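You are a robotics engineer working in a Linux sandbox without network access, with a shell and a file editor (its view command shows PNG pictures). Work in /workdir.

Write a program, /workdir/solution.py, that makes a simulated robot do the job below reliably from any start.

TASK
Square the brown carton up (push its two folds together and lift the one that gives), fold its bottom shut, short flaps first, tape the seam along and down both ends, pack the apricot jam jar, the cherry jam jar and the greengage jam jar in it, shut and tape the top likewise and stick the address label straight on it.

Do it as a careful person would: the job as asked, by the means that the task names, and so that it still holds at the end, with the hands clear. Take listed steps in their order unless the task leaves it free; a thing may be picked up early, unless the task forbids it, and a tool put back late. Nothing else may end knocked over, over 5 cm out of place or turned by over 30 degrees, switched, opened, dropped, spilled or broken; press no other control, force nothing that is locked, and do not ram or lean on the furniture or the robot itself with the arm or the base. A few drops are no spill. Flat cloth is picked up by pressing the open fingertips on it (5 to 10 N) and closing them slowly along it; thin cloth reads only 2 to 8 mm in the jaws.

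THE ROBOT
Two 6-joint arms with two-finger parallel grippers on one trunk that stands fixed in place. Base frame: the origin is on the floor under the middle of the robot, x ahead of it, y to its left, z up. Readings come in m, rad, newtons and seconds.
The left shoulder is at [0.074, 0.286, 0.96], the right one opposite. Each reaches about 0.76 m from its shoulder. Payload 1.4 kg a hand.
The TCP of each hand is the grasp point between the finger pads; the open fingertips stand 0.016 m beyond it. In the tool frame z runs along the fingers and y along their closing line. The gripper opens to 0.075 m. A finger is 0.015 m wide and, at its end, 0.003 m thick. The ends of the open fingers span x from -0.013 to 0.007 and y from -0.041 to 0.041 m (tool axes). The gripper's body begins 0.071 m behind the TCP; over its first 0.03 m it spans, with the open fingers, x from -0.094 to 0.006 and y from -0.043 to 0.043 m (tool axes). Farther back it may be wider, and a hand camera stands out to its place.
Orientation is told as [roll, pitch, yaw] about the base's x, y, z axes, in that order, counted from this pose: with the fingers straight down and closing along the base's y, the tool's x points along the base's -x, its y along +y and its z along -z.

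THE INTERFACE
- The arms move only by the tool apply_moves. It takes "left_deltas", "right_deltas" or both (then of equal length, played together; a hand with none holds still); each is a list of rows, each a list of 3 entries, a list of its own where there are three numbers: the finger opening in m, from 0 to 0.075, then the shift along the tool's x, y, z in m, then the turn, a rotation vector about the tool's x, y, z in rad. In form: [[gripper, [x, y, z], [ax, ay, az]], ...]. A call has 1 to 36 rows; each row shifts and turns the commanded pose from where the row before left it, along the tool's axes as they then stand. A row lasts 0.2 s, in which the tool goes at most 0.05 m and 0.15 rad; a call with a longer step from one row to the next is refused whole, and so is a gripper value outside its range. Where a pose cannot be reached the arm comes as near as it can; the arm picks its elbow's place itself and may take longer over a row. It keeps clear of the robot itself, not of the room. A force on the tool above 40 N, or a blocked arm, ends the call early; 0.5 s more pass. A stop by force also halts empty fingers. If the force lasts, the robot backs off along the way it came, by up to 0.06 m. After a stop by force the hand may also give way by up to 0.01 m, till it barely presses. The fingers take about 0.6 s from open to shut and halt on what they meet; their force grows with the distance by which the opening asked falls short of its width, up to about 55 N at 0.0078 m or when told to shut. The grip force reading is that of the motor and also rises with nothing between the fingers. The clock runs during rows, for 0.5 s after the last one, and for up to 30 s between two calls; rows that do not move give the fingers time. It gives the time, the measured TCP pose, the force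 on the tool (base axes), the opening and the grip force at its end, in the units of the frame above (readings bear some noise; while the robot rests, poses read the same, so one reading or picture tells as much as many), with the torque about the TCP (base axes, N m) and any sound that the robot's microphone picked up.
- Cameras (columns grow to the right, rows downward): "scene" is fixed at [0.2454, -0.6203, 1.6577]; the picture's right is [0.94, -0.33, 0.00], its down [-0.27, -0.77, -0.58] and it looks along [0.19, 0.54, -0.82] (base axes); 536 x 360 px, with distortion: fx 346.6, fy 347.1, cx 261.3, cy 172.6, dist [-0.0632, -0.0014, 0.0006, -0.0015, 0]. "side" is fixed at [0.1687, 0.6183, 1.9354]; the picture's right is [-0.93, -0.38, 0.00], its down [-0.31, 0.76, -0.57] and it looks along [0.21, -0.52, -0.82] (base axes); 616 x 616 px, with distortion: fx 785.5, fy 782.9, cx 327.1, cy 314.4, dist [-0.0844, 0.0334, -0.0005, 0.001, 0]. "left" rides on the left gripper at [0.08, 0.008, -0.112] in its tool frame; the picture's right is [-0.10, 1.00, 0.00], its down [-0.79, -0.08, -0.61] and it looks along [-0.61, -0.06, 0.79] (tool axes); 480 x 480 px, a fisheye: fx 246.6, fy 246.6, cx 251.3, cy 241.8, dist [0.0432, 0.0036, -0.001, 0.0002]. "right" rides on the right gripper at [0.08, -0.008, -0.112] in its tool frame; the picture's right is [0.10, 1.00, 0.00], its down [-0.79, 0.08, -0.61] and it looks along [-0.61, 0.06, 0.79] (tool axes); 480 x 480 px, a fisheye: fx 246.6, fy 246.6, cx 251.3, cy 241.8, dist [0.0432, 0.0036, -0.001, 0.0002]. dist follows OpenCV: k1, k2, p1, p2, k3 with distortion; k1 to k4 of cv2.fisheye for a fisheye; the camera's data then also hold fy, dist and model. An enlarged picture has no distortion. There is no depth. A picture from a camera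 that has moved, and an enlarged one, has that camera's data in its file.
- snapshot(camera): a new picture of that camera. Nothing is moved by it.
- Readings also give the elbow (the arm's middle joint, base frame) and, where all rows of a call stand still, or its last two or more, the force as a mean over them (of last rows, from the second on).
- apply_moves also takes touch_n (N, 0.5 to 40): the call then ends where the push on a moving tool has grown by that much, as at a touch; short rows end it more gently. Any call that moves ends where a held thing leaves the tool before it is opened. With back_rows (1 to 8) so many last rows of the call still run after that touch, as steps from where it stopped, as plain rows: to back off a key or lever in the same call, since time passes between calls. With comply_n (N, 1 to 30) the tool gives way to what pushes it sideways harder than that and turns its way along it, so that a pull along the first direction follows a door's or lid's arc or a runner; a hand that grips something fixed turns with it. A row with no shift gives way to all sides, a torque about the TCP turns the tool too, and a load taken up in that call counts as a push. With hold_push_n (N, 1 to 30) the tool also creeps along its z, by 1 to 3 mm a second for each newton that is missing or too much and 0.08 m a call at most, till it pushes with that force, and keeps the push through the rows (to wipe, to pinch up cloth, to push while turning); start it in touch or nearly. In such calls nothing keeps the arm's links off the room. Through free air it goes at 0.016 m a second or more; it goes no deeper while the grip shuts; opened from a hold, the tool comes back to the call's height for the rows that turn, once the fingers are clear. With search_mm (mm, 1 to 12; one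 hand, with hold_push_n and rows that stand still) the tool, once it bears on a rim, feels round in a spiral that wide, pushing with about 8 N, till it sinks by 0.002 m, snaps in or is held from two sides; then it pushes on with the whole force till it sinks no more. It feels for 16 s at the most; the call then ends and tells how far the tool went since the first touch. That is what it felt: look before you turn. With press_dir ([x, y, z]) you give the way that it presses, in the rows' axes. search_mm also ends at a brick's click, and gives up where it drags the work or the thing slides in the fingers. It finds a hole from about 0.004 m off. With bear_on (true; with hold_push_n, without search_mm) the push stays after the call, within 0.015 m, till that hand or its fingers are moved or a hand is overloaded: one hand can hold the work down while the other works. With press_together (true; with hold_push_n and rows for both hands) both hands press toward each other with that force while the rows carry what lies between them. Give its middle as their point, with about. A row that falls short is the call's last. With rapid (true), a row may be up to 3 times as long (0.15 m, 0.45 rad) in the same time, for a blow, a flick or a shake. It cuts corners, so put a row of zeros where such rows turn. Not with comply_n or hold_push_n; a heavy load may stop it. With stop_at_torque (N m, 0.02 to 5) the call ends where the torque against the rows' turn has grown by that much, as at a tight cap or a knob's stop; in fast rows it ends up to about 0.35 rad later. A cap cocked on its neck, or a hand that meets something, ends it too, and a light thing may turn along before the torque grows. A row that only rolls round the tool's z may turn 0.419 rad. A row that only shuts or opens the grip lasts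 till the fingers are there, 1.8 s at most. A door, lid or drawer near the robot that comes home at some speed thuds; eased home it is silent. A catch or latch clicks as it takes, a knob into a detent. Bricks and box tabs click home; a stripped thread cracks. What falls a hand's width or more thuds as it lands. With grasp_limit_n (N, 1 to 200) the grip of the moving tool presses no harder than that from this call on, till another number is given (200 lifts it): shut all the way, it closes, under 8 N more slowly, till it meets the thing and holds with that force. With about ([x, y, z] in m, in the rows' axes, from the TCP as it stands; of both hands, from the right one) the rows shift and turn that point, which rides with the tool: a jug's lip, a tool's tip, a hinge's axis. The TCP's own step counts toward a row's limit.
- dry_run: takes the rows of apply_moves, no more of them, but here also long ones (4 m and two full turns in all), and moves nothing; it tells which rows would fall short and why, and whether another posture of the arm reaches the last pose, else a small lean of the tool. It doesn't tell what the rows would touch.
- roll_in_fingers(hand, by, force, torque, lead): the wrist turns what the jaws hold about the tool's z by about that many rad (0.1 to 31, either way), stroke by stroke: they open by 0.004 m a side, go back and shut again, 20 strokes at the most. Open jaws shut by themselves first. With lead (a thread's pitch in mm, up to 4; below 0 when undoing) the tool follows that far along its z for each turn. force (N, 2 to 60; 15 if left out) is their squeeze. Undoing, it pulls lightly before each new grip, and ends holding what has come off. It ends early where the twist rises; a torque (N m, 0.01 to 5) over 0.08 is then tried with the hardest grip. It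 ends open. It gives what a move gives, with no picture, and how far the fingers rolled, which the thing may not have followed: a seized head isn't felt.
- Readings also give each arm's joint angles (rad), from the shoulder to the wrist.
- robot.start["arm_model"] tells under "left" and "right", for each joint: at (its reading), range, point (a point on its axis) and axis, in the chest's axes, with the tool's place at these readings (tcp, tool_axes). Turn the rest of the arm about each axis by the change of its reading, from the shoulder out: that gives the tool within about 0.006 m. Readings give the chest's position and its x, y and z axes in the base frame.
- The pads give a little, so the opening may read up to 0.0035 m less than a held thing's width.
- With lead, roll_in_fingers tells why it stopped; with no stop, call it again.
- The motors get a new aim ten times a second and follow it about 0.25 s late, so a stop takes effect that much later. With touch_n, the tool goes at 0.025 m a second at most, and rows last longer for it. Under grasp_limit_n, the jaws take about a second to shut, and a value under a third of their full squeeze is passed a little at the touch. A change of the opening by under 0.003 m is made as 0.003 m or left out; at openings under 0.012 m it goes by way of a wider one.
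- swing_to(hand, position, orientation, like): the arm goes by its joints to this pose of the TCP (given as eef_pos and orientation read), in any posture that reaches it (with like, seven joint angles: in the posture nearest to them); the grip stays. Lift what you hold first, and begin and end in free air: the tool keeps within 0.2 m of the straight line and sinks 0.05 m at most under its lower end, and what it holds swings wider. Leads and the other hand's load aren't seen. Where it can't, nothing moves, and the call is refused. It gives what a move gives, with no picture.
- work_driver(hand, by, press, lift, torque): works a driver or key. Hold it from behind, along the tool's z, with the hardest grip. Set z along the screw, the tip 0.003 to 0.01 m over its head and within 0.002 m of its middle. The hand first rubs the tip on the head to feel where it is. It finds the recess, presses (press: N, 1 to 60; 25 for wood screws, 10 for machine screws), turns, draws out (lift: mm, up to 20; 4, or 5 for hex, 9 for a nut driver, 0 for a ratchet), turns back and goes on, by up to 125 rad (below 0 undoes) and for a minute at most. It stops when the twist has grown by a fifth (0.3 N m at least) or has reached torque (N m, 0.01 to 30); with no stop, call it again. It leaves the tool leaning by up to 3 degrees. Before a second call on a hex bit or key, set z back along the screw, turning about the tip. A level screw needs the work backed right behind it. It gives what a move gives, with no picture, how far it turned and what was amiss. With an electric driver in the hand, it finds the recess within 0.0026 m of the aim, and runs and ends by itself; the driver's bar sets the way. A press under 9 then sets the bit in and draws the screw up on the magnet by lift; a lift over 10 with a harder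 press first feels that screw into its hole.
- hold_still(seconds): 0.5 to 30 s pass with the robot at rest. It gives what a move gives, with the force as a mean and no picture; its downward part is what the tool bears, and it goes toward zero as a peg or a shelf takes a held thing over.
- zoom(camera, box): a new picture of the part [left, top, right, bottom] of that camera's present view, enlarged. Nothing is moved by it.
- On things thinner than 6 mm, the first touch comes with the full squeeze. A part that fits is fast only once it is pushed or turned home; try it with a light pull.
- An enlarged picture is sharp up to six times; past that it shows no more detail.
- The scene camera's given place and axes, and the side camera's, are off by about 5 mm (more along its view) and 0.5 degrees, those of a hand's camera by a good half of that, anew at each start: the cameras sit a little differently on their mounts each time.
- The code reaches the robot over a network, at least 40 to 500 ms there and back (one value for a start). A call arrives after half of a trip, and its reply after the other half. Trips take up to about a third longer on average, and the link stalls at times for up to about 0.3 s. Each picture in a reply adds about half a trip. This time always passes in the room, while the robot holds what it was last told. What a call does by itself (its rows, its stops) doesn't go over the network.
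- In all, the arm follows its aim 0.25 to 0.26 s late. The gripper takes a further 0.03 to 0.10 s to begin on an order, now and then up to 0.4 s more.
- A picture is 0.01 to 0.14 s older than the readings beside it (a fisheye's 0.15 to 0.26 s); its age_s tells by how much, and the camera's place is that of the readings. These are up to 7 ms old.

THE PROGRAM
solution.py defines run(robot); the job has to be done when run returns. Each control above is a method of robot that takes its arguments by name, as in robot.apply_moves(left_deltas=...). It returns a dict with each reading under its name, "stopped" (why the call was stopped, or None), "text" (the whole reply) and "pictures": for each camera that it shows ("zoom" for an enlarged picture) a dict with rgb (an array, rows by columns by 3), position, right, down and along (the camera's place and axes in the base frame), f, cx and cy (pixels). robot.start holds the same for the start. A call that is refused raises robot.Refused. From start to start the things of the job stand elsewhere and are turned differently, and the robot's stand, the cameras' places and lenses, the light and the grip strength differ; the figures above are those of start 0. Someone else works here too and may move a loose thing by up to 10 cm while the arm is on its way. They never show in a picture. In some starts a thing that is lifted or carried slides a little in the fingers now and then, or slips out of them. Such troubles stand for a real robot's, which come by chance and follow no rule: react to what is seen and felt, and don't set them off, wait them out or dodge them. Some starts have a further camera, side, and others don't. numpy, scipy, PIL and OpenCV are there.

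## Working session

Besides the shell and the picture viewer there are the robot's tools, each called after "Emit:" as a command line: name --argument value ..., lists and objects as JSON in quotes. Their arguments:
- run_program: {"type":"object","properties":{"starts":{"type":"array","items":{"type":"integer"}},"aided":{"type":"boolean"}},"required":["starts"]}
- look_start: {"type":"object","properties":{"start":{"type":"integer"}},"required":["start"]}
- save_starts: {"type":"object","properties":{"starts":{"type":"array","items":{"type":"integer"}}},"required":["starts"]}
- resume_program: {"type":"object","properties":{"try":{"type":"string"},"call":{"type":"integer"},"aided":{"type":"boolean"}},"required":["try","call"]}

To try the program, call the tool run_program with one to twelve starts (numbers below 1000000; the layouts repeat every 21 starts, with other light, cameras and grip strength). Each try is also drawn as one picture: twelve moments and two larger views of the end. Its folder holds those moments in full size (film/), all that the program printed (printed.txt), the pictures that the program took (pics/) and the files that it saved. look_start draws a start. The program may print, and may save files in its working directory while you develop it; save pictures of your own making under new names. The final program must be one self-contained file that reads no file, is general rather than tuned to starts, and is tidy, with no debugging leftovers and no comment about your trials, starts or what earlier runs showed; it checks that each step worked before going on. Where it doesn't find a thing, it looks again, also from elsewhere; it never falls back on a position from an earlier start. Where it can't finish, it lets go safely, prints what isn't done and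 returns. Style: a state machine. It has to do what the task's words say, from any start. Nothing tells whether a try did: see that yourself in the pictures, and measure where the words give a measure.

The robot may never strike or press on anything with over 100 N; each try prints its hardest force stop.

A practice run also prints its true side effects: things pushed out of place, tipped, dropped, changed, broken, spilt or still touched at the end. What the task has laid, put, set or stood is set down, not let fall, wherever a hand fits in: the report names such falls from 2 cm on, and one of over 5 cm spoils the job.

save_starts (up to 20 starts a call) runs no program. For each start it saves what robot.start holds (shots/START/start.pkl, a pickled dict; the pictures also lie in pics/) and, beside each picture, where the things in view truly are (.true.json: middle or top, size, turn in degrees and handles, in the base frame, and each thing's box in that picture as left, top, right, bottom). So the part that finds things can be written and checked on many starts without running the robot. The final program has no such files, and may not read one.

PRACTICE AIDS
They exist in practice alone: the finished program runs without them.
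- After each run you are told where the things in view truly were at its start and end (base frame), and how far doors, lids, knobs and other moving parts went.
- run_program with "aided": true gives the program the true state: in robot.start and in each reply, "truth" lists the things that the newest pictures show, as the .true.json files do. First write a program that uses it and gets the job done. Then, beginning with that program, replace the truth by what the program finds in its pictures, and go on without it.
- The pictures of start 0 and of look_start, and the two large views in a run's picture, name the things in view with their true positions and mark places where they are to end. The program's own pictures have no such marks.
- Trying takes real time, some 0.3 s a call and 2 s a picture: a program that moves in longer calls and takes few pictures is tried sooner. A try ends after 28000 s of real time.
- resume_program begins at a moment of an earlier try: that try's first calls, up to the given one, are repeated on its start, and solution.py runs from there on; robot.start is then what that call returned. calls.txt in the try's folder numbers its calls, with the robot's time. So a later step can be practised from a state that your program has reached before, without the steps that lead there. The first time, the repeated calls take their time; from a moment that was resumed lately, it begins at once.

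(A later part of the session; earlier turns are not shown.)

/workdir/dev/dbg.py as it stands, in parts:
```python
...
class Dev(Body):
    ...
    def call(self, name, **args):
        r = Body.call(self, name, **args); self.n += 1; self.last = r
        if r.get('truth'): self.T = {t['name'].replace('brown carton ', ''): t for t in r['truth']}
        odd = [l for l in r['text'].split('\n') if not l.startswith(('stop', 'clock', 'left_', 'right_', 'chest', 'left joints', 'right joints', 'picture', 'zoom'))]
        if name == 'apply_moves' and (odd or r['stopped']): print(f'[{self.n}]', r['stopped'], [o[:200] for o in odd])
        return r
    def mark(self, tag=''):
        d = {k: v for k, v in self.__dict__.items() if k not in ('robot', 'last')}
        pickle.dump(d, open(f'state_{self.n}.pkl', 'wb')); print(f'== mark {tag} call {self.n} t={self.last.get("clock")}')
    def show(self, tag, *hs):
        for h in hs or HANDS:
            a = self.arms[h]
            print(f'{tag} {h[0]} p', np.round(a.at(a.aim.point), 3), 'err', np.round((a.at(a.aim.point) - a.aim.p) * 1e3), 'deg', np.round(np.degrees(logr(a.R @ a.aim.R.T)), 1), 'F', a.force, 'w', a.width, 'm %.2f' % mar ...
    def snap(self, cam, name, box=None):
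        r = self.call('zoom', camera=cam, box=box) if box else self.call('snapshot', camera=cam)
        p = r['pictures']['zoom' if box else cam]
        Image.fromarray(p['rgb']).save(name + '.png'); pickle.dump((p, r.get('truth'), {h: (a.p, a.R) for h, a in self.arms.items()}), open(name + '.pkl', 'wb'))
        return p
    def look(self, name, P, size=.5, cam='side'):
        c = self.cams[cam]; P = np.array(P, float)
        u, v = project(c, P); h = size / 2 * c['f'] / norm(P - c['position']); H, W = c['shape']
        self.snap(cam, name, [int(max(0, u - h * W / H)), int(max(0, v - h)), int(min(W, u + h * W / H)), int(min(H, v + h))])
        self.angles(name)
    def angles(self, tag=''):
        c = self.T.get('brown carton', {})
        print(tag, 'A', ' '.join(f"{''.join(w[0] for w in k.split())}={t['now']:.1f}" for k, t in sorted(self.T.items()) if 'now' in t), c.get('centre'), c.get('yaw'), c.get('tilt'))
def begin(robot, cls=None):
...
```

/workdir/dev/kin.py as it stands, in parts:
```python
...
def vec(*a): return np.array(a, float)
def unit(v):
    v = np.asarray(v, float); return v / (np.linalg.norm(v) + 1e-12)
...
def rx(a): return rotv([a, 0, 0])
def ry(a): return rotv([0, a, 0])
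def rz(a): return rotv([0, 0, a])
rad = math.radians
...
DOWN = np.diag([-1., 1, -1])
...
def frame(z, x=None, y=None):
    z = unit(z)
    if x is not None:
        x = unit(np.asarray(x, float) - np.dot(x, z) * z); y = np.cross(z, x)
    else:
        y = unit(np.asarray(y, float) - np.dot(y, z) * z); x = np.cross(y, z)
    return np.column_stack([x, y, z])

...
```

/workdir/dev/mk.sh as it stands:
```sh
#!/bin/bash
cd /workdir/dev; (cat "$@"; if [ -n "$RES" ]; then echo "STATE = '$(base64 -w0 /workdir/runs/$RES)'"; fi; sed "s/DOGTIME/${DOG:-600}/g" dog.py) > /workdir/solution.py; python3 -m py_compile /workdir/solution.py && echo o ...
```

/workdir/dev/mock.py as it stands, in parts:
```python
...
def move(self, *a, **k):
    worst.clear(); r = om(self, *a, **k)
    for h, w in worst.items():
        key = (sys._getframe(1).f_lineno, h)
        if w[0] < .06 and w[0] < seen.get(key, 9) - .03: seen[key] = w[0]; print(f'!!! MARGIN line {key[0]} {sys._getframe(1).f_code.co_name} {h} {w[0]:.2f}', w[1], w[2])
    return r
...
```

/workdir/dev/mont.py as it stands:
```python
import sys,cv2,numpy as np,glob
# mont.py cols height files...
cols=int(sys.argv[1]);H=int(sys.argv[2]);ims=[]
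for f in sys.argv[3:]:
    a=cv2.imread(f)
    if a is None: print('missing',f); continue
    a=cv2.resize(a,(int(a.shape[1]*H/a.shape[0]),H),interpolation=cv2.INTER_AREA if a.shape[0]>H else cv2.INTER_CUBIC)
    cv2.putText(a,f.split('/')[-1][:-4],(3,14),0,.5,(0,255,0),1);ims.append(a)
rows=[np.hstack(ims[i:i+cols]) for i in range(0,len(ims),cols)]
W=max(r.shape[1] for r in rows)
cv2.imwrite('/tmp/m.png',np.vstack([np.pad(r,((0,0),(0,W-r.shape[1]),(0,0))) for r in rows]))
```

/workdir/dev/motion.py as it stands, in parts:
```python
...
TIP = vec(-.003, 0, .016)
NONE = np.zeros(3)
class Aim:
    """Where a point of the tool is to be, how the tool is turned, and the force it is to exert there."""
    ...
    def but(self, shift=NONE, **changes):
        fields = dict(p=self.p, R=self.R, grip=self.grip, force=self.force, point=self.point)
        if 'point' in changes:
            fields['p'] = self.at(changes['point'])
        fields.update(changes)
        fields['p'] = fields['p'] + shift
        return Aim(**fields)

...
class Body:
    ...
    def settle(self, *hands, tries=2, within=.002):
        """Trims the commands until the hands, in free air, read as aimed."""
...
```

```bash
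cd /workdir; d=$(ls -d runs/* | tail -1); head -22 $d/printed.txt | cut -c1-150; python3 dev/mont.py 3 480 $d/a0.png $d/a1.png $d/a2.png && echo fine $d
```

```text
grip l p [0.628 0.085 0.843] err [ -1.   2. -12.] deg [-0.   1.3 -0.3] F [ 2.4 -1.2 -0.9] w 0.0 m 0.63
grip r p [ 0.491 -0.068  0.816] err [ -4.   2. -11.] deg [-0.4  2.7  0.2] F [-0.6 -0.3  1.3] w 0.0026 m 0.31
 A bbf=-3.6 btf=1.0 bw=175.6 fbf=-1.5 ftf=1.2 lbf=0.0 ltf=-0.7 lw=4.4 rbf=-4.9 [0.533, 0.043, 0.782] -80.0 17
V l p [0.393 0.3   1.033] err [ 3. -0.  3.] deg [-0.1  0.1 -0.3] F [ 0.2 -0.2 -0.2] w 0.0 m 0.05
V r p [ 0.435 -0.032  0.991] err [-0. -2. -4.] deg [-0.5 -0.  -0.1] F [-2.1 -1.5 -2.5] w 0.0026 m 0.46
a0 A bbf=-1.0 btf=1.0 bw=171.7 fbf=-1.5 ftf=1.2 lbf=0.0 ltf=-0.7 lw=8.3 rbf=-3.3 [0.397, 0.072, 0.921] -66.0 63
== mark  call 14 t=None
D [0.4171 0.0339 0.966 ] [-0.0658 -0.0298 -0.0051]
touch l p [0.367 0.143 0.963] err [-5. -1. -4.] deg [ 0.   2.3 -0.7] F [ 1.9 -0.5  1.1] w 0.0 m 0.20
touch r p [0.374 0.143 0.964] err [ 2. -1. -3.] deg [-0.5 -0.  -0.2] F [-2.4 -1.3 -2.6] w 0.0026 m 0.47
 A bbf=-1.0 btf=1.0 bw=171.7 fbf=-1.5 ftf=1.2 lbf=0.0 ltf=-0.7 lw=8.3 rbf=-3.3 [0.4, 0.074, 0.926] -65.0 62
20 l p [0.329 0.108 0.948] err [ -9. -10.  -4.] deg [-2.1  3.4 -0.8] F [3.5 0.3 0.9] w 0.0 m 0.34
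20 r p [0.351 0.127 0.962] err [14.  9. 10.] deg [ 2.1 -2.  -0.7] F [-5.  -1.7 -4.2] w 0.0026 m 0.48
 A bbf=-1.1 btf=1.0 bw=144.5 fbf=-1.5 ftf=1.2 lbf=3.1 ltf=-0.7 lw=35.5 rbf=-1.5 [0.359, 0.03, 0.903] -65.0 63
40 l p [0.299 0.062 0.943] err [ -7. -14.   0.] deg [-3.3  2.6 -1.2] F [3.  1.2 1.6] w 0.0 m 0.49
40 r p [0.32  0.094 0.958] err [13. 17. 15.] deg [ 3.8 -1.8 -1.1] F [-3.2 -1.8 -2.7] w 0.0026 m 0.47
 A bbf=-1.3 btf=1.0 bw=122.2 fbf=-1.5 ftf=1.2 lbf=3.5 ltf=-0.7 lw=57.8 rbf=-1.5 [0.333, -0.024, 0.89] -66.0 66
60 l p [0.284 0.009 0.946] err [ -2. -18.   6.] deg [-4.3  1.  -1.7] F [0.7 1.  0.1] w 0.0 m 0.62
60 r p [0.295 0.05  0.956] err [ 9. 22. 16.] deg [ 4.4 -0.3 -1.9] F [-2.4 -2.4 -1.9] w 0.0026 m 0.36
 A bbf=-0.6 btf=1.0 bw=102.2 fbf=-1.5 ftf=1.2 lbf=2.9 ltf=-0.7 lw=77.8 rbf=-1.5 [0.318, -0.083, 0.885] -67.0 71
[20] None ['left hand out of reach, approached as far as the arm can: row 4 (row 4: the arm would meet the other arm; short by 0.005 m and 0.035 rad)'
80 l p [ 0.283 -0.016  0.948] err [3. 8. 5.] deg [ -1.7  -1.2 -12.6] F [-1.9  4.7 -0.8] w 0.0 m 0.68
fine runs/032_start0
```

View /tmp/m.png

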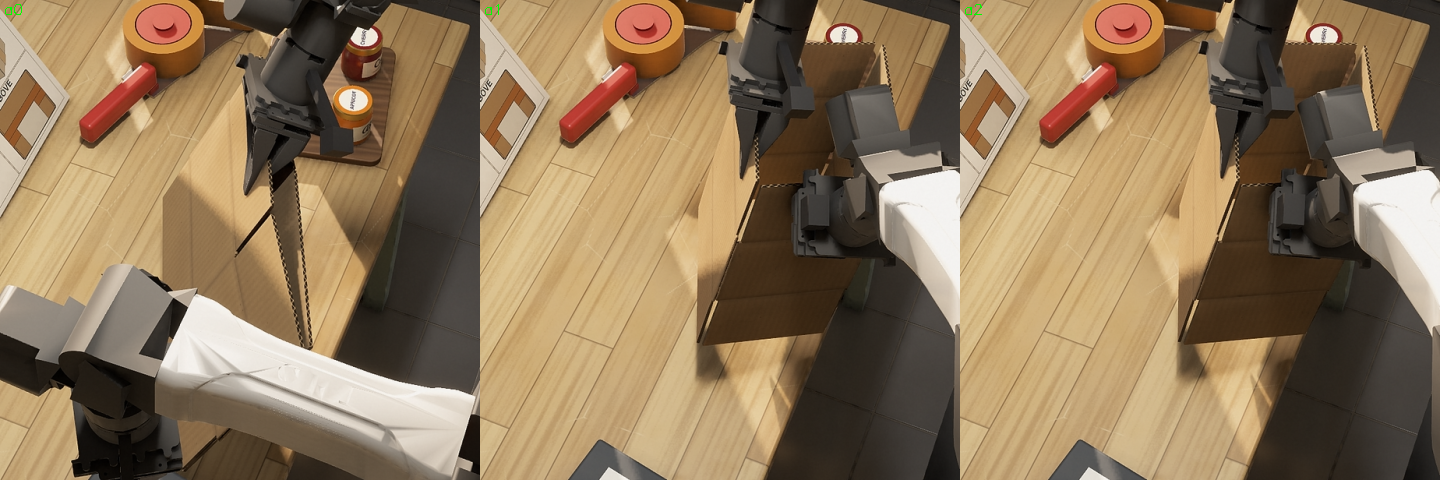

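```bash
cd /workdir/dev; cp e1.py e_door.py
cat > e1.py <<'EOF'
def run(robot):
    b = begin(robot)
    b.move(left=b.left.aim.but(vec(-.02, .10, 0), point=TIP), speed=.08); b.angles('released')
    Q = rz(.25) @ ry(math.pi/2 - .15); e, d, w = Q @ -Y, Q @ -X, Q @ Z
    RH = rz(.3) @ ry(-math.pi/2) @ rz(-math.pi/2) @ DOWN
    G = Aim(vec(.435, -.05, .985), Q @ RH, 0, point=TIP)
    b.move(left=b.left.aim.but(vec(0, .06, .0)), right=G, speed=.08); b.angles('moved'); b.show('moved'); b.mark()
    t = b.T['left bottom flap']; H, ax = vec(*t['pivot']), unit(t['axis']); up = unit(vec(*t['centre']) - H); inn = np.cross(ax, up); print(H, ax, up, inn)
    if MOCK: H, ax, up, inn = G.p - .06*e - .075*w - .035*d, w, d, e
    if inn @ e < 0: inn = -inn
    H = H - w*.04
    def L(th, f, r=.055, gap=.006):
        t = rad(th); u, m = math.cos(t)*up + math.sin(t)*inn, math.sin(t)*up - math.cos(t)*inn
        return Aim(H + r*u + gap*m, frame(-up + inn*.9 + w*.3, x=-w), 0, -m*f, TIP)
    b.move(left=[L(0, 0, gap=.04)]); b.show('near', 'left')
    for th in 0, 10, 20, 30, 45:
        b.move(left=L(th, 1), speed=.05); b.show(f'{th}', 'left'); b.angles()
    b.move(left=L(15, 0), speed=.05); b.angles('back')
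    for th in 60, 90, 105, 120:
        b.move(left=L(th, 1), speed=.05); b.show(f'{th}', 'left'); b.angles()
    b.look('a1', G.p - Z*.1, .5)
    b.move(left=[L(90, 0), L(60, 0), L(40, 0, gap=.04)], speed=.05); b.angles('back')
    b.call('hold_still', seconds=10); b.look('a2', G.p - Z*.1, .5); b.mark()
EOF
RES=032_start0/state_28.pkl DOG=200 ./mk.sh kin.py motion.py dbg.py e1.py; timeout 60 python3 mock.py
```

```text
ok
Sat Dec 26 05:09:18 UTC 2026
== mark  call 30 t=4.0
[0.479 0.07  0.749] [ 0.0896 -0.9955  0.0299] [-0.9945 -0.1047  0.    ] [ 0.0031 -0.0297 -0.9994]
== mark  call 45 t=22.2
wall 0 s
sim time 22.200000000000003
```

Emit:
resume_program --try "032_start0" --call 28 --aided true

```text
start 0: the program ran to its end; ended at 81 s after 17 calls; force stops 0; side effects: parcel left bottom is still touched; parcel back bottom is still touched; picture: runs/033_start0/film.png
truly, at the start (base frame, m): brown carton middle [0.526, 0.044, 0.742], turned -85.0 degrees; apricot jam jar middle [0.411, -0.336, 0.782], turned -78.0 degrees; brown carton inside top [0.484, 0.04, 0.819], turned -85.0 degrees; cherry jam jar middle [0.433, -0.443, 0.782], turned -78.0 degrees; greengage jam jar middle [0.505, -0.372, 0.782], turned -78.0 degrees; address label middle [0.41, 0.26, 0.815], turned -100.0 degrees; brown carton left bottom flap middle [0.441, 0.066, 0.749], turned to 0.0 degrees (shut 90.0, open 0.0); brown carton front bottom flap middle [0.44, 0.036, 0.742], turned to 0.0 degrees (shut 90.0, open 0.0); label feeder middle [0.436, 0.255, 0.777], turned -100.0 degrees; jam board middle [0.461, -0.381, 0.746], turned -78.0 degrees; brown carton back bottom flap middle [0.454, -0.113, 0.751], turned to 0.0 degrees (shut 90.0, open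 0.0); brown carton left wall middle [0.523, 0.074, 0.749], turned to 2.0 degrees (shut 90.0, open 0.0); brown carton right bottom flap middle [0.46, -0.143, 0.744], turned to -0.0 degrees (shut 90.0, open 0.0); brown carton back wall middle [0.54, -0.106, 0.751], turned to 178.0 degrees (shut 90.0, open 0.0); brown carton left top flap middle [0.605, 0.081, 0.749], turned to 0.0 degrees (shut 90.0, open 0.0); brown carton front top flap middle [0.612, 0.052, 0.742], turned to 0.0 degrees (shut 90.0, open 0.0)
truly, at the end (base frame, m): brown carton middle [0.308, -0.101, 0.875], turned -75.0 degrees; apricot jam jar middle [0.411, -0.336, 0.782], turned -78.0 degrees; brown carton inside top [0.374, -0.087, 0.931], turned -75.0 degrees; cherry jam jar middle [0.433, -0.443, 0.782], turned -78.0 degrees; greengage jam jar middle [0.505, -0.372, 0.782], turned -78.0 degrees; address label middle [0.41, 0.26, 0.815], turned -100.0 degrees; brown carton back bottom flap middle [0.444, -0.098, 0.988], turned to -1.4 degrees (shut 90.0, open 0.0); brown carton left bottom flap middle [0.342, -0.001, 0.975], turned to 1.6 degrees (shut 90.0, open 0.0); brown carton back wall middle [0.458, -0.089, 0.903], turned to 99.5 degrees (shut 90.0, open 0.0); brown carton front bottom flap middle [0.292, -0.11, 0.959], turned to -1.4 degrees (shut 90.0, open 0.0); brown carton left wall middle [0.357, 0.008, 0.895], turned to 80.5 degrees (shut 90.0, open 0.0); brown carton right bottom flap middle [0.395, -0.208, 0.963], turned to -1.4 degrees (shut 90.0, open 0.0); brown carton back top flap middle [0.473, -0.08, 0.818], turned to 0.9 degrees (shut 90.0, open 0.0); brown carton right wall middle [0.41, -0.198, 0.883], turned to 80.5 degrees (shut 90.0, open 0.0); brown carton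 left top flap middle [0.371, 0.017, 0.814], turned to -0.7 degrees (shut 90.0, open 0.0); brown carton front top flap middle [0.324, -0.092, 0.79], turned to 1.2 degrees (shut 90.0, open 0.0)
truly, parts that move: brown carton left bottom flap turns from 90 (shut) to 0 (open) degrees: 0 at the start, 0 to 3.5 on the way, 1.6 at the end; brown carton front bottom flap turns from 90 (shut) to 0 (open) degrees: 0 at the start, -1.6 to 0 on the way, -1.4 at the end; brown carton back bottom flap turns from 90 (shut) to 0 (open) degrees: 0 at the start, -5 to 0.6 on the way, -1.4 at the end; brown carton left wall turns from 90 (shut) to 0 (open) degrees: 2 at the start, 2 to 107.7 on the way, 80.5 at the end; brown carton right bottom flap turns from 90 (shut) to 0 (open) degrees: -0 at the start, -7.8 to -0 on the way, -1.4 at the end; brown carton back wall turns from 90 (shut) to 0 (open) degrees: 178 at the start, 72.3 to 178 on the way, 99.5 at the end; brown carton left top flap turns from 90 (shut) to 0 (open) degrees: 0 at the start, -0.7 to 0 on the way, -0.7 at the end; brown carton front top flap turns from 90 (shut) to 0 (open) degrees: 0 at the start, 0 to 1.3 on the way, 1.2 at the end
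0.5] w 0.0 m 0.80
0 l p [0.298 0.006 0.986] err [ 0. -1. -4.] deg [ 0.1  0.2 -0. ] F [-0.2  2.2 -1.2] w 0.0 m 0.85
 A bbf=-3.5 btf=0.9 bw=103.3 fbf=-1.4 ftf=1.2 lbf=1.5 ltf=-0.7 lw=76.7 rbf=-1.5 rw=76.7 [0.309, -0.086, 0.872] -75.0 76
10 l p [ 0.297 -0.003  0.985] err [ 0. -0. -3.] deg [ 0.   0.3 -0. ] F [-1.2  1.8 -0.9] w 0.0 m 0.87
 A bbf=-3.5 btf=0.9 bw=99.5 fbf=-1.4 ftf=1.2 lbf=1.5 ltf=-0.7 lw=80.5 rbf=-1.5 rw=80.5 [0.309, -0.097, 0.87] -75.0 76
20 l p [ 0.297 -0.011  0.981] err [ 0.  0. -4.] deg [ 0.2  0.4 -0.1] F [-1.5  1.4 -0.9] w 0.0 m 0.88
 A bbf=-3.5 btf=0.9 bw=95.8 fbf=-1.4 ftf=1.2 lbf=1.6 ltf=-0.7 lw=84.2 rbf=-1.5 rw=84.2 [0.311, -0.107, 0.869] -75.0 76
30 l p [ 0.296 -0.019  0.975] err [-1.  1. -5.] deg [0.9 0.6 0. ] F [-0.8  3.  -1.3] w 0.0 m 0.90
 A bbf=-3.8 btf=0.9 bw=92.7 fbf=-1.4 ftf=1.2 lbf=1.8 ltf=-0.7 lw=87.3 rbf=-1.5 rw=87.3 [0.313, -0.115, 0.868] -75.0 76
45 l p [ 0.297 -0.029  0.969] err [-1.  2. -2.] deg [0.7 0.1 0.3] F [0.  0.8 1.1] w 0.0 m 0.94
 A bbf=-3.5 btf=0.9 bw=88.5 fbf=-1.4 ftf=1.2 lbf=3.1 ltf=-0.7 lw=91.5 rbf=-1.5 rw=91.5 [0.315, -0.127, 0.867] -75.0 76
back A bbf=-2.3 btf=0.9 bw=97.9 fbf=-1.4 ftf=1.2 lbf=2.1 ltf=-0.7 lw=82.1 rbf=-1.4 rw=82.1 [0.309, -0.103, 0.872] -75.0 78
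60 l p [ 0.296 -0.032  0.95 ] err [-3.  7. -9.] deg [1.8 1.  0.1] F [-0.9  1.6  1.2] w 0.0 m 0.97
 A bbf=-3.7 btf=0.9 bw=87.3 fbf=-1.4 ftf=1.2 lbf=2.8 ltf=-0.7 lw=92.7 rbf=-1.4 rw=92.7 [0.317, -0.131, 0.866] -75.0 76
90 l p [ 0.302 -0.038  0.923] err [-2.  6. -8.] deg [2.1 1.1 0.5] F [-0.2  1.2  2.2] w 0.0 m 0.97
 A bbf=-4.2 btf=0.9 bw=84.3 fbf=-1.4 ftf=1.3 lbf=1.8 ltf=-0.7 lw=95.7 rbf=-1.4 rw=95.7 [0.322, -0.142, 0.864] -75.0 75
105 l p [ 0.305 -0.037  0.914] err [-2.  4. -3.] deg [1.1 0.8 0.4] F [-1.   1.2  3.1] w 0.0 m 0.98
 A bbf=-4.5 btf=0.9 bw=84.9 fbf=-1.4 ftf=1.3 lbf=1.5 ltf=-0.7 lw=95.1 rbf=-1.4 rw=95.1 [0.323, -0.143, 0.863] -76.0 75
120 l p [ 0.308 -0.036  0.908] err [-3. -2.  4.] deg [-0.7  0.6 -0.3] F [-1.3  0.5  4.2] w 0.0 m 0.98
 A bbf=-5.0 btf=0.9 bw=86.6 fbf=-1.4 ftf=1.3 lbf=1.5 ltf=-0.7 lw=93.4 rbf=-1.4 rw=93.4 [0.325, -0.143, 0.861] -76.0 74
a1 A bbf=-5.0 btf=0.9 bw=86.6 fbf=-1.4 ftf=1.3 lbf=1.5 ltf=-0.7 lw=93.4 rbf=-1.4 rw=93.4 [0.325, -0.143, 0.861] -76.0 74
back A bbf=-1.2 btf=0.9 bw=99.2 fbf=-1.4 ftf=1.3 lbf=1.6 ltf=-0.7 lw=80.8 rbf=-1.4 rw=80.8 [0.307, -0.103, 0.875] -75.0 79
a2 A bbf=-1.4 btf=0.9 bw=99.5 fbf=-1.4 ftf=1.2 lbf=1.6 ltf=-0.7 lw=80.5 rbf=-1.4 rw=80.5 [0.308, -0.101, 0.875] -75.0 79
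== mark  call 45 t=None
wall 86 s
```

```bash
cd /workdir; d=$(ls -d runs/* | tail -1); head -12 $d/printed.txt | cut -c1-150; python3 dev/mont.py 2 480 $d/a1.png $d/a2.png && echo fine $d
```

```text
released A bbf=-3.5 btf=0.9 bw=108.1 fbf=-1.5 ftf=1.2 lbf=1.5 ltf=-0.7 lw=71.9 rbf=-1.5 rw=71.9 [0.305, -0.077, 0.886] -68.0 72
moved A bbf=-3.5 btf=0.9 bw=109.5 fbf=-1.5 lbf=1.5 ltf=-0.7 lw=70.5 rbf=-1.5 rtf=-0.5 rw=70.5 [0.308, -0.068, 0.875] -75.0 76
moved l p [0.282 0.098 0.948] err [ 2. -0.  1.] deg [-0.3 -0.4  0.5] F [ 1.2 -2.7  0.8] w 0.0 m 0.79
moved r p [ 0.433 -0.051  0.981] err [-2. -1. -4.] deg [-0.5  0.5  0.5] F [-2.9 -2.2 -2. ] w 0.0026 m 0.30
== mark  call 30 t=51.6
[0.347 0.021 0.942] [ 0.9768 -0.0997  0.1894] [-0.2078 -0.1818  0.9611] [-0.0614 -0.9782 -0.1983]
near l p [0.301 0.041 0.995] err [ 1.  1. -2.] deg [0.1 0.1 0.3] F [-1.2  1.  -0.5] w 0.0 m 0.80
0 l p [0.298 0.006 0.986] err [ 0. -1. -4.] deg [ 0.1  0.2 -0. ] F [-0.2  2.2 -1.2] w 0.0 m 0.85
 A bbf=-3.5 btf=0.9 bw=103.3 fbf=-1.4 ftf=1.2 lbf=1.5 ltf=-0.7 lw=76.7 rbf=-1.5 rw=76.7 [0.309, -0.086, 0.872] -75.0 76
10 l p [ 0.297 -0.003  0.985] err [ 0. -0. -3.] deg [ 0.   0.3 -0. ] F [-1.2  1.8 -0.9] w 0.0 m 0.87
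 A bbf=-3.5 btf=0.9 bw=99.5 fbf=-1.4 ftf=1.2 lbf=1.5 ltf=-0.7 lw=80.5 rbf=-1.5 rw=80.5 [0.309, -0.097, 0.87] -75.0 76
20 l p [ 0.297 -0.011  0.981] err [ 0.  0. -4.] deg [ 0.2  0.4 -0.1] F [-1.5  1.4 -0.9] w 0.0 m 0.88
fine runs/033_start0
```

```bash
cd /workdir/dev
cat > e1.py <<'EOF'
def run(robot):
    b = begin(robot)
    C = vec(.67, -.344, .769); u, v = -Y, -X
    Rg = np.column_stack([u, v, -Z])
    grip = C + u*-.055 + v*.017 - Z*.004
    Rp = ry(-.32) @ Rg
    b.move(right=[Aim(grip + vec(-.06, 0, .12), ry(-.45) @ Rg, .06, by_joints=True), Aim(grip - Rp[:, 2]*.05, Rp, .06)], left=Aim(vec(.40, .16, .9), DOWN, .06, point=TIP, by_joints=True))
    b.settle('right'); b.snap('right', 'a0')
    b.move(right=Aim(grip, Rp, .06), speed=.06); b.show('at', 'right')
    b.move(right=Aim(grip, Rp, 0), rest=5); b.show('shut', 'right'); b.look('a1', C, .45); print(b.T.get('red tape gun')); b.mark()
    b.right.load = (4., vec(.09, -.02, 0))
    b.move(right=Aim(grip + vec(-.05, 0, .10), Rp, 0), speed=.08); r = b.call('hold_still', seconds=1); b.show('up', 'right'); print(r['right_ft_torque'])
    b.look('a2', C + Z*.1, .45); print(b.T.get('red tape gun')); b.mark()
    ROLL = vec(.1965, .0333, -.004)
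    az = .45; m = rz(az) @ Y
    def G(p, lean, f=NONE): return Aim(p, rz(az) @ rx(-rad(lean)) @ np.column_stack([-Z, Y, X]), 0, f, ROLL)
    p0 = vec(.55, -.12, .765)
    b.move(right=G(p0 + Z*.10, 20).but(by_joints=True), speed=.12); r = b.call('hold_still', seconds=1); b.show('upright', 'right'); print(r['right_ft_torque'])
    b.look('a3', p0 + Z*.15, .5); print(b.T.get('red tape gun')); b.look('a4', p0 + Z*.15, .5, 'scene'); b.mark()
EOF
DOG=200 ./mk.sh kin.py motion.py dbg.py e1.py; timeout 60 python3 mock.py | grep -v "^{"
```

```text
ok
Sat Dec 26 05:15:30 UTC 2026
== mark  call 5 t=7.7
[0.02, 0.01, 0.0]
== mark  call 8 t=10.2
[0.02, 0.01, 0.0]
== mark  call 12 t=14.9
wall 1 s
sim time 14.900000000000002
```

Emit:
run_program --starts '[0]' --aided true

```text
start 0: the program ran to its end; ended at 23 s after 14 calls; force stops 0; side effects: parcel gun is still touched; picture: runs/034_start0/film.png
truly, at the start (base frame, m): brown carton middle [0.526, 0.044, 0.742], turned -85.0 degrees; apricot jam jar middle [0.411, -0.336, 0.782], turned -78.0 degrees; brown carton inside top [0.484, 0.04, 0.819], turned -85.0 degrees; cherry jam jar middle [0.433, -0.443, 0.782], turned -78.0 degrees; greengage jam jar middle [0.505, -0.372, 0.782], turned -78.0 degrees; address label middle [0.41, 0.26, 0.815], turned -100.0 degrees; brown carton left bottom flap middle [0.441, 0.066, 0.749], turned to 0.0 degrees (shut 90.0, open 0.0); brown carton front bottom flap middle [0.44, 0.036, 0.742], turned to 0.0 degrees (shut 90.0, open 0.0); label feeder middle [0.436, 0.255, 0.777], turned -100.0 degrees; jam board middle [0.461, -0.381, 0.746], turned -78.0 degrees; brown carton back bottom flap middle [0.454, -0.113, 0.751], turned to 0.0 degrees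 (shut 90.0, open 0.0); brown carton left wall middle [0.523, 0.074, 0.749], turned to 2.0 degrees (shut 90.0, open 0.0); brown carton right bottom flap middle [0.46, -0.143, 0.744], turned to -0.0 degrees (shut 90.0, open 0.0); brown carton back wall middle [0.54, -0.106, 0.751], turned to 178.0 degrees (shut 90.0, open 0.0); brown carton left top flap middle [0.605, 0.081, 0.749], turned to 0.0 degrees (shut 90.0, open 0.0); brown carton front top flap middle [0.612, 0.052, 0.742], turned to 0.0 degrees (shut 90.0, open 0.0)
truly, at the end (base frame, m): brown carton middle [0.526, 0.044, 0.742], turned -85.0 degrees; apricot jam jar middle [0.411, -0.336, 0.782], turned -78.0 degrees; brown carton inside top [0.484, 0.04, 0.818], turned -85.0 degrees; cherry jam jar middle [0.433, -0.443, 0.782], turned -78.0 degrees; greengage jam jar middle [0.505, -0.372, 0.782], turned -78.0 degrees; address label middle [0.41, 0.26, 0.815], turned -100.0 degrees; red tape gun middle [0.548, -0.116, 1.011], turned -74.0 degrees; label feeder middle [0.436, 0.255, 0.777], turned -100.0 degrees; brown carton left bottom flap middle [0.441, 0.066, 0.748], turned to 0.0 degrees (shut 90.0, open 0.0); brown carton front bottom flap middle [0.44, 0.036, 0.742], turned to -0.0 degrees (shut 90.0, open 0.0); brown carton left wall middle [0.523, 0.074, 0.748], turned to 2.0 degrees (shut 90.0, open 0.0); brown carton left top flap middle [0.605, 0.081, 0.748], turned to 0.0 degrees (shut 90.0, open 0.0); brown carton front top flap middle [0.612, 0.052, 0.742], turned to -0.0 degrees (shut 90.0, open 0.0); brown carton back wall middle [0.54, -0.106, 0.751], turned to 178.0 degrees (shut 90.0, open 0.0); brown carton back bottom flap middle [0.454, -0.114, 0.751], turned to 0.0 degrees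 (shut 90.0, open 0.0); brown carton right wall middle [0.543, -0.136, 0.744], turned to 2.0 degrees (shut 90.0, open 0.0)
truly, parts that move: brown carton left bottom flap turns from 90 (shut) to 0 (open) degrees: 0 at the start, 0 to 0 on the way, 0 at the end; brown carton front bottom flap turns from 90 (shut) to 0 (open) degrees: 0 at the start, 0 to 0 on the way, -0 at the end; brown carton back bottom flap turns from 90 (shut) to 0 (open) degrees: 0 at the start, 0 to 0 on the way, 0 at the end; brown carton left wall turns from 90 (shut) to 0 (open) degrees: 2 at the start, 2 to 2 on the way, 2 at the end; brown carton right bottom flap turns from 90 (shut) to 0 (open) degrees: -0 at the start, -0 to -0 on the way, -0 at the end; brown carton back wall turns from 90 (shut) to 0 (open) degrees: 178 at the start, 178 to 178 on the way, 178 at the end; brown carton left top flap turns from 90 (shut) to 0 (open) degrees: 0 at the start, 0 to 0 on the way, 0 at the end; brown carton front top flap turns from 90 (shut) to 0 (open) degrees: 0 at the start, 0 to 0 on the way, -0 at the end
at r p [ 0.653 -0.288  0.77 ] err [-0.  1.  5.] deg [ 0.5 -0.3  0.3] F [-4.3 -0.5  0.2] w 0.06 m 0.12
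shut r p [ 0.658 -0.288  0.775] err [ 5.  1. 10.] deg [ 0.5 -1.3  0.7] F [-0.7  0.7  2. ] w 0.0217 m 0.12
a1 A btf=0.5 bw=178.0 fbf=-0.0 lbf=0.0 lw=2.0 rtf=-0.0 rw=2.0 [0.526, 0.044, 0.745] -85.0 2
{'name': 'red tape gun', 'centre': [0.673, -0.345, 0.781], 'size': [0.307, 0.125, 0.058], 'yaw': -91.0, 'tilt': 22, 'foot_top_z': [0.724, 0.838], 'handles': [[0.659, -0.252, 0.77]]}
== mark  call 7 t=None
up r p [ 0.599 -0.287  0.853] err [ -4.   2. -12.] deg [0.2 1.5 0.2] F [ 4.1  0.4 -4.8] w 0.0217 m 0.37
[0.36, 0.03, 0.01]
a2 A btf=0.4 bw=178.0 fbf=-0.0 lbf=0.0 lw=2.0 rtf=-0.0 rw=2.0 [0.526, 0.044, 0.742] -85.0 0
{'name': 'red tape gun', 'centre': [0.613, -0.347, 0.856], 'size': [0.307, 0.125, 0.058], 'yaw': -92.0, 'tilt': 19, 'foot_top_z': [0.801, 0.911], 'handles': [[0.6, -0.254, 0.846]]}
== mark  call 10 t=None
upright r p [ 0.546 -0.121  0.86 ] err [-4. -1. -5.] deg [-0.5  0.9  0.6] F [ 1.8  0.9 -3.8] w 0.0217 m 0.81
[0.16, 0.11, 0.0]
a3 A bbf=0.0 bw=178.0 fbf=-0.0 ftf=-0.0 lbf=0.0 ltf=0.0 lw=2.0 rw=2.0 [0.526, 0.044, 0.742] -85.0 0
{'name': 'red tape gun', 'centre': [0.548, -0.116, 1.011], 'size': [0.307, 0.125, 0.058], 'yaw': -74.0, 'tilt': 87, 'foot_top_z': [0.844, 1.178], 'handles': [[0.532, -0.071, 1.093]]}
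a4 A bbf=0.0 bw=178.0 fbf=-0.0 ftf=-0.0 lbf=0.0 ltf=0.0 lw=2.0 rw=2.0 [0.526, 0.044, 0.742] -85.0 0
== mark  call 14 t=None
wall 55 s
```

```bash
cd /workdir; d=$(ls -d runs/* | tail -1); python3 dev/mont.py 3 480 $d/a0.png $d/a1.png $d/a2.png $d/a3.png $d/a4.png && echo fine $d
```

```text
fine runs/034_start0
```

```bash
cd /workdir; ls dev; wc -l dev/*.py
```

```text
bot0.py
dbg.py
dog.py
e1.py
e2.py
e_door.py
e_pinhook.py
e_wedge.py
kin.py
mk.sh
mock.py
mont.py
motion.py
off.py
reg.py
   89 dev/bot0.py
   44 dev/dbg.py
   21 dev/dog.py
   19 dev/e1.py
   35 dev/e2.py
   29 dev/e_door.py
   27 dev/e_pinhook.py
   26 dev/e_wedge.py
   90 dev/kin.py
   45 dev/mock.py
   11 dev/mont.py
  173 dev/motion.py
   17 dev/off.py
   47 dev/reg.py
  673 total
```

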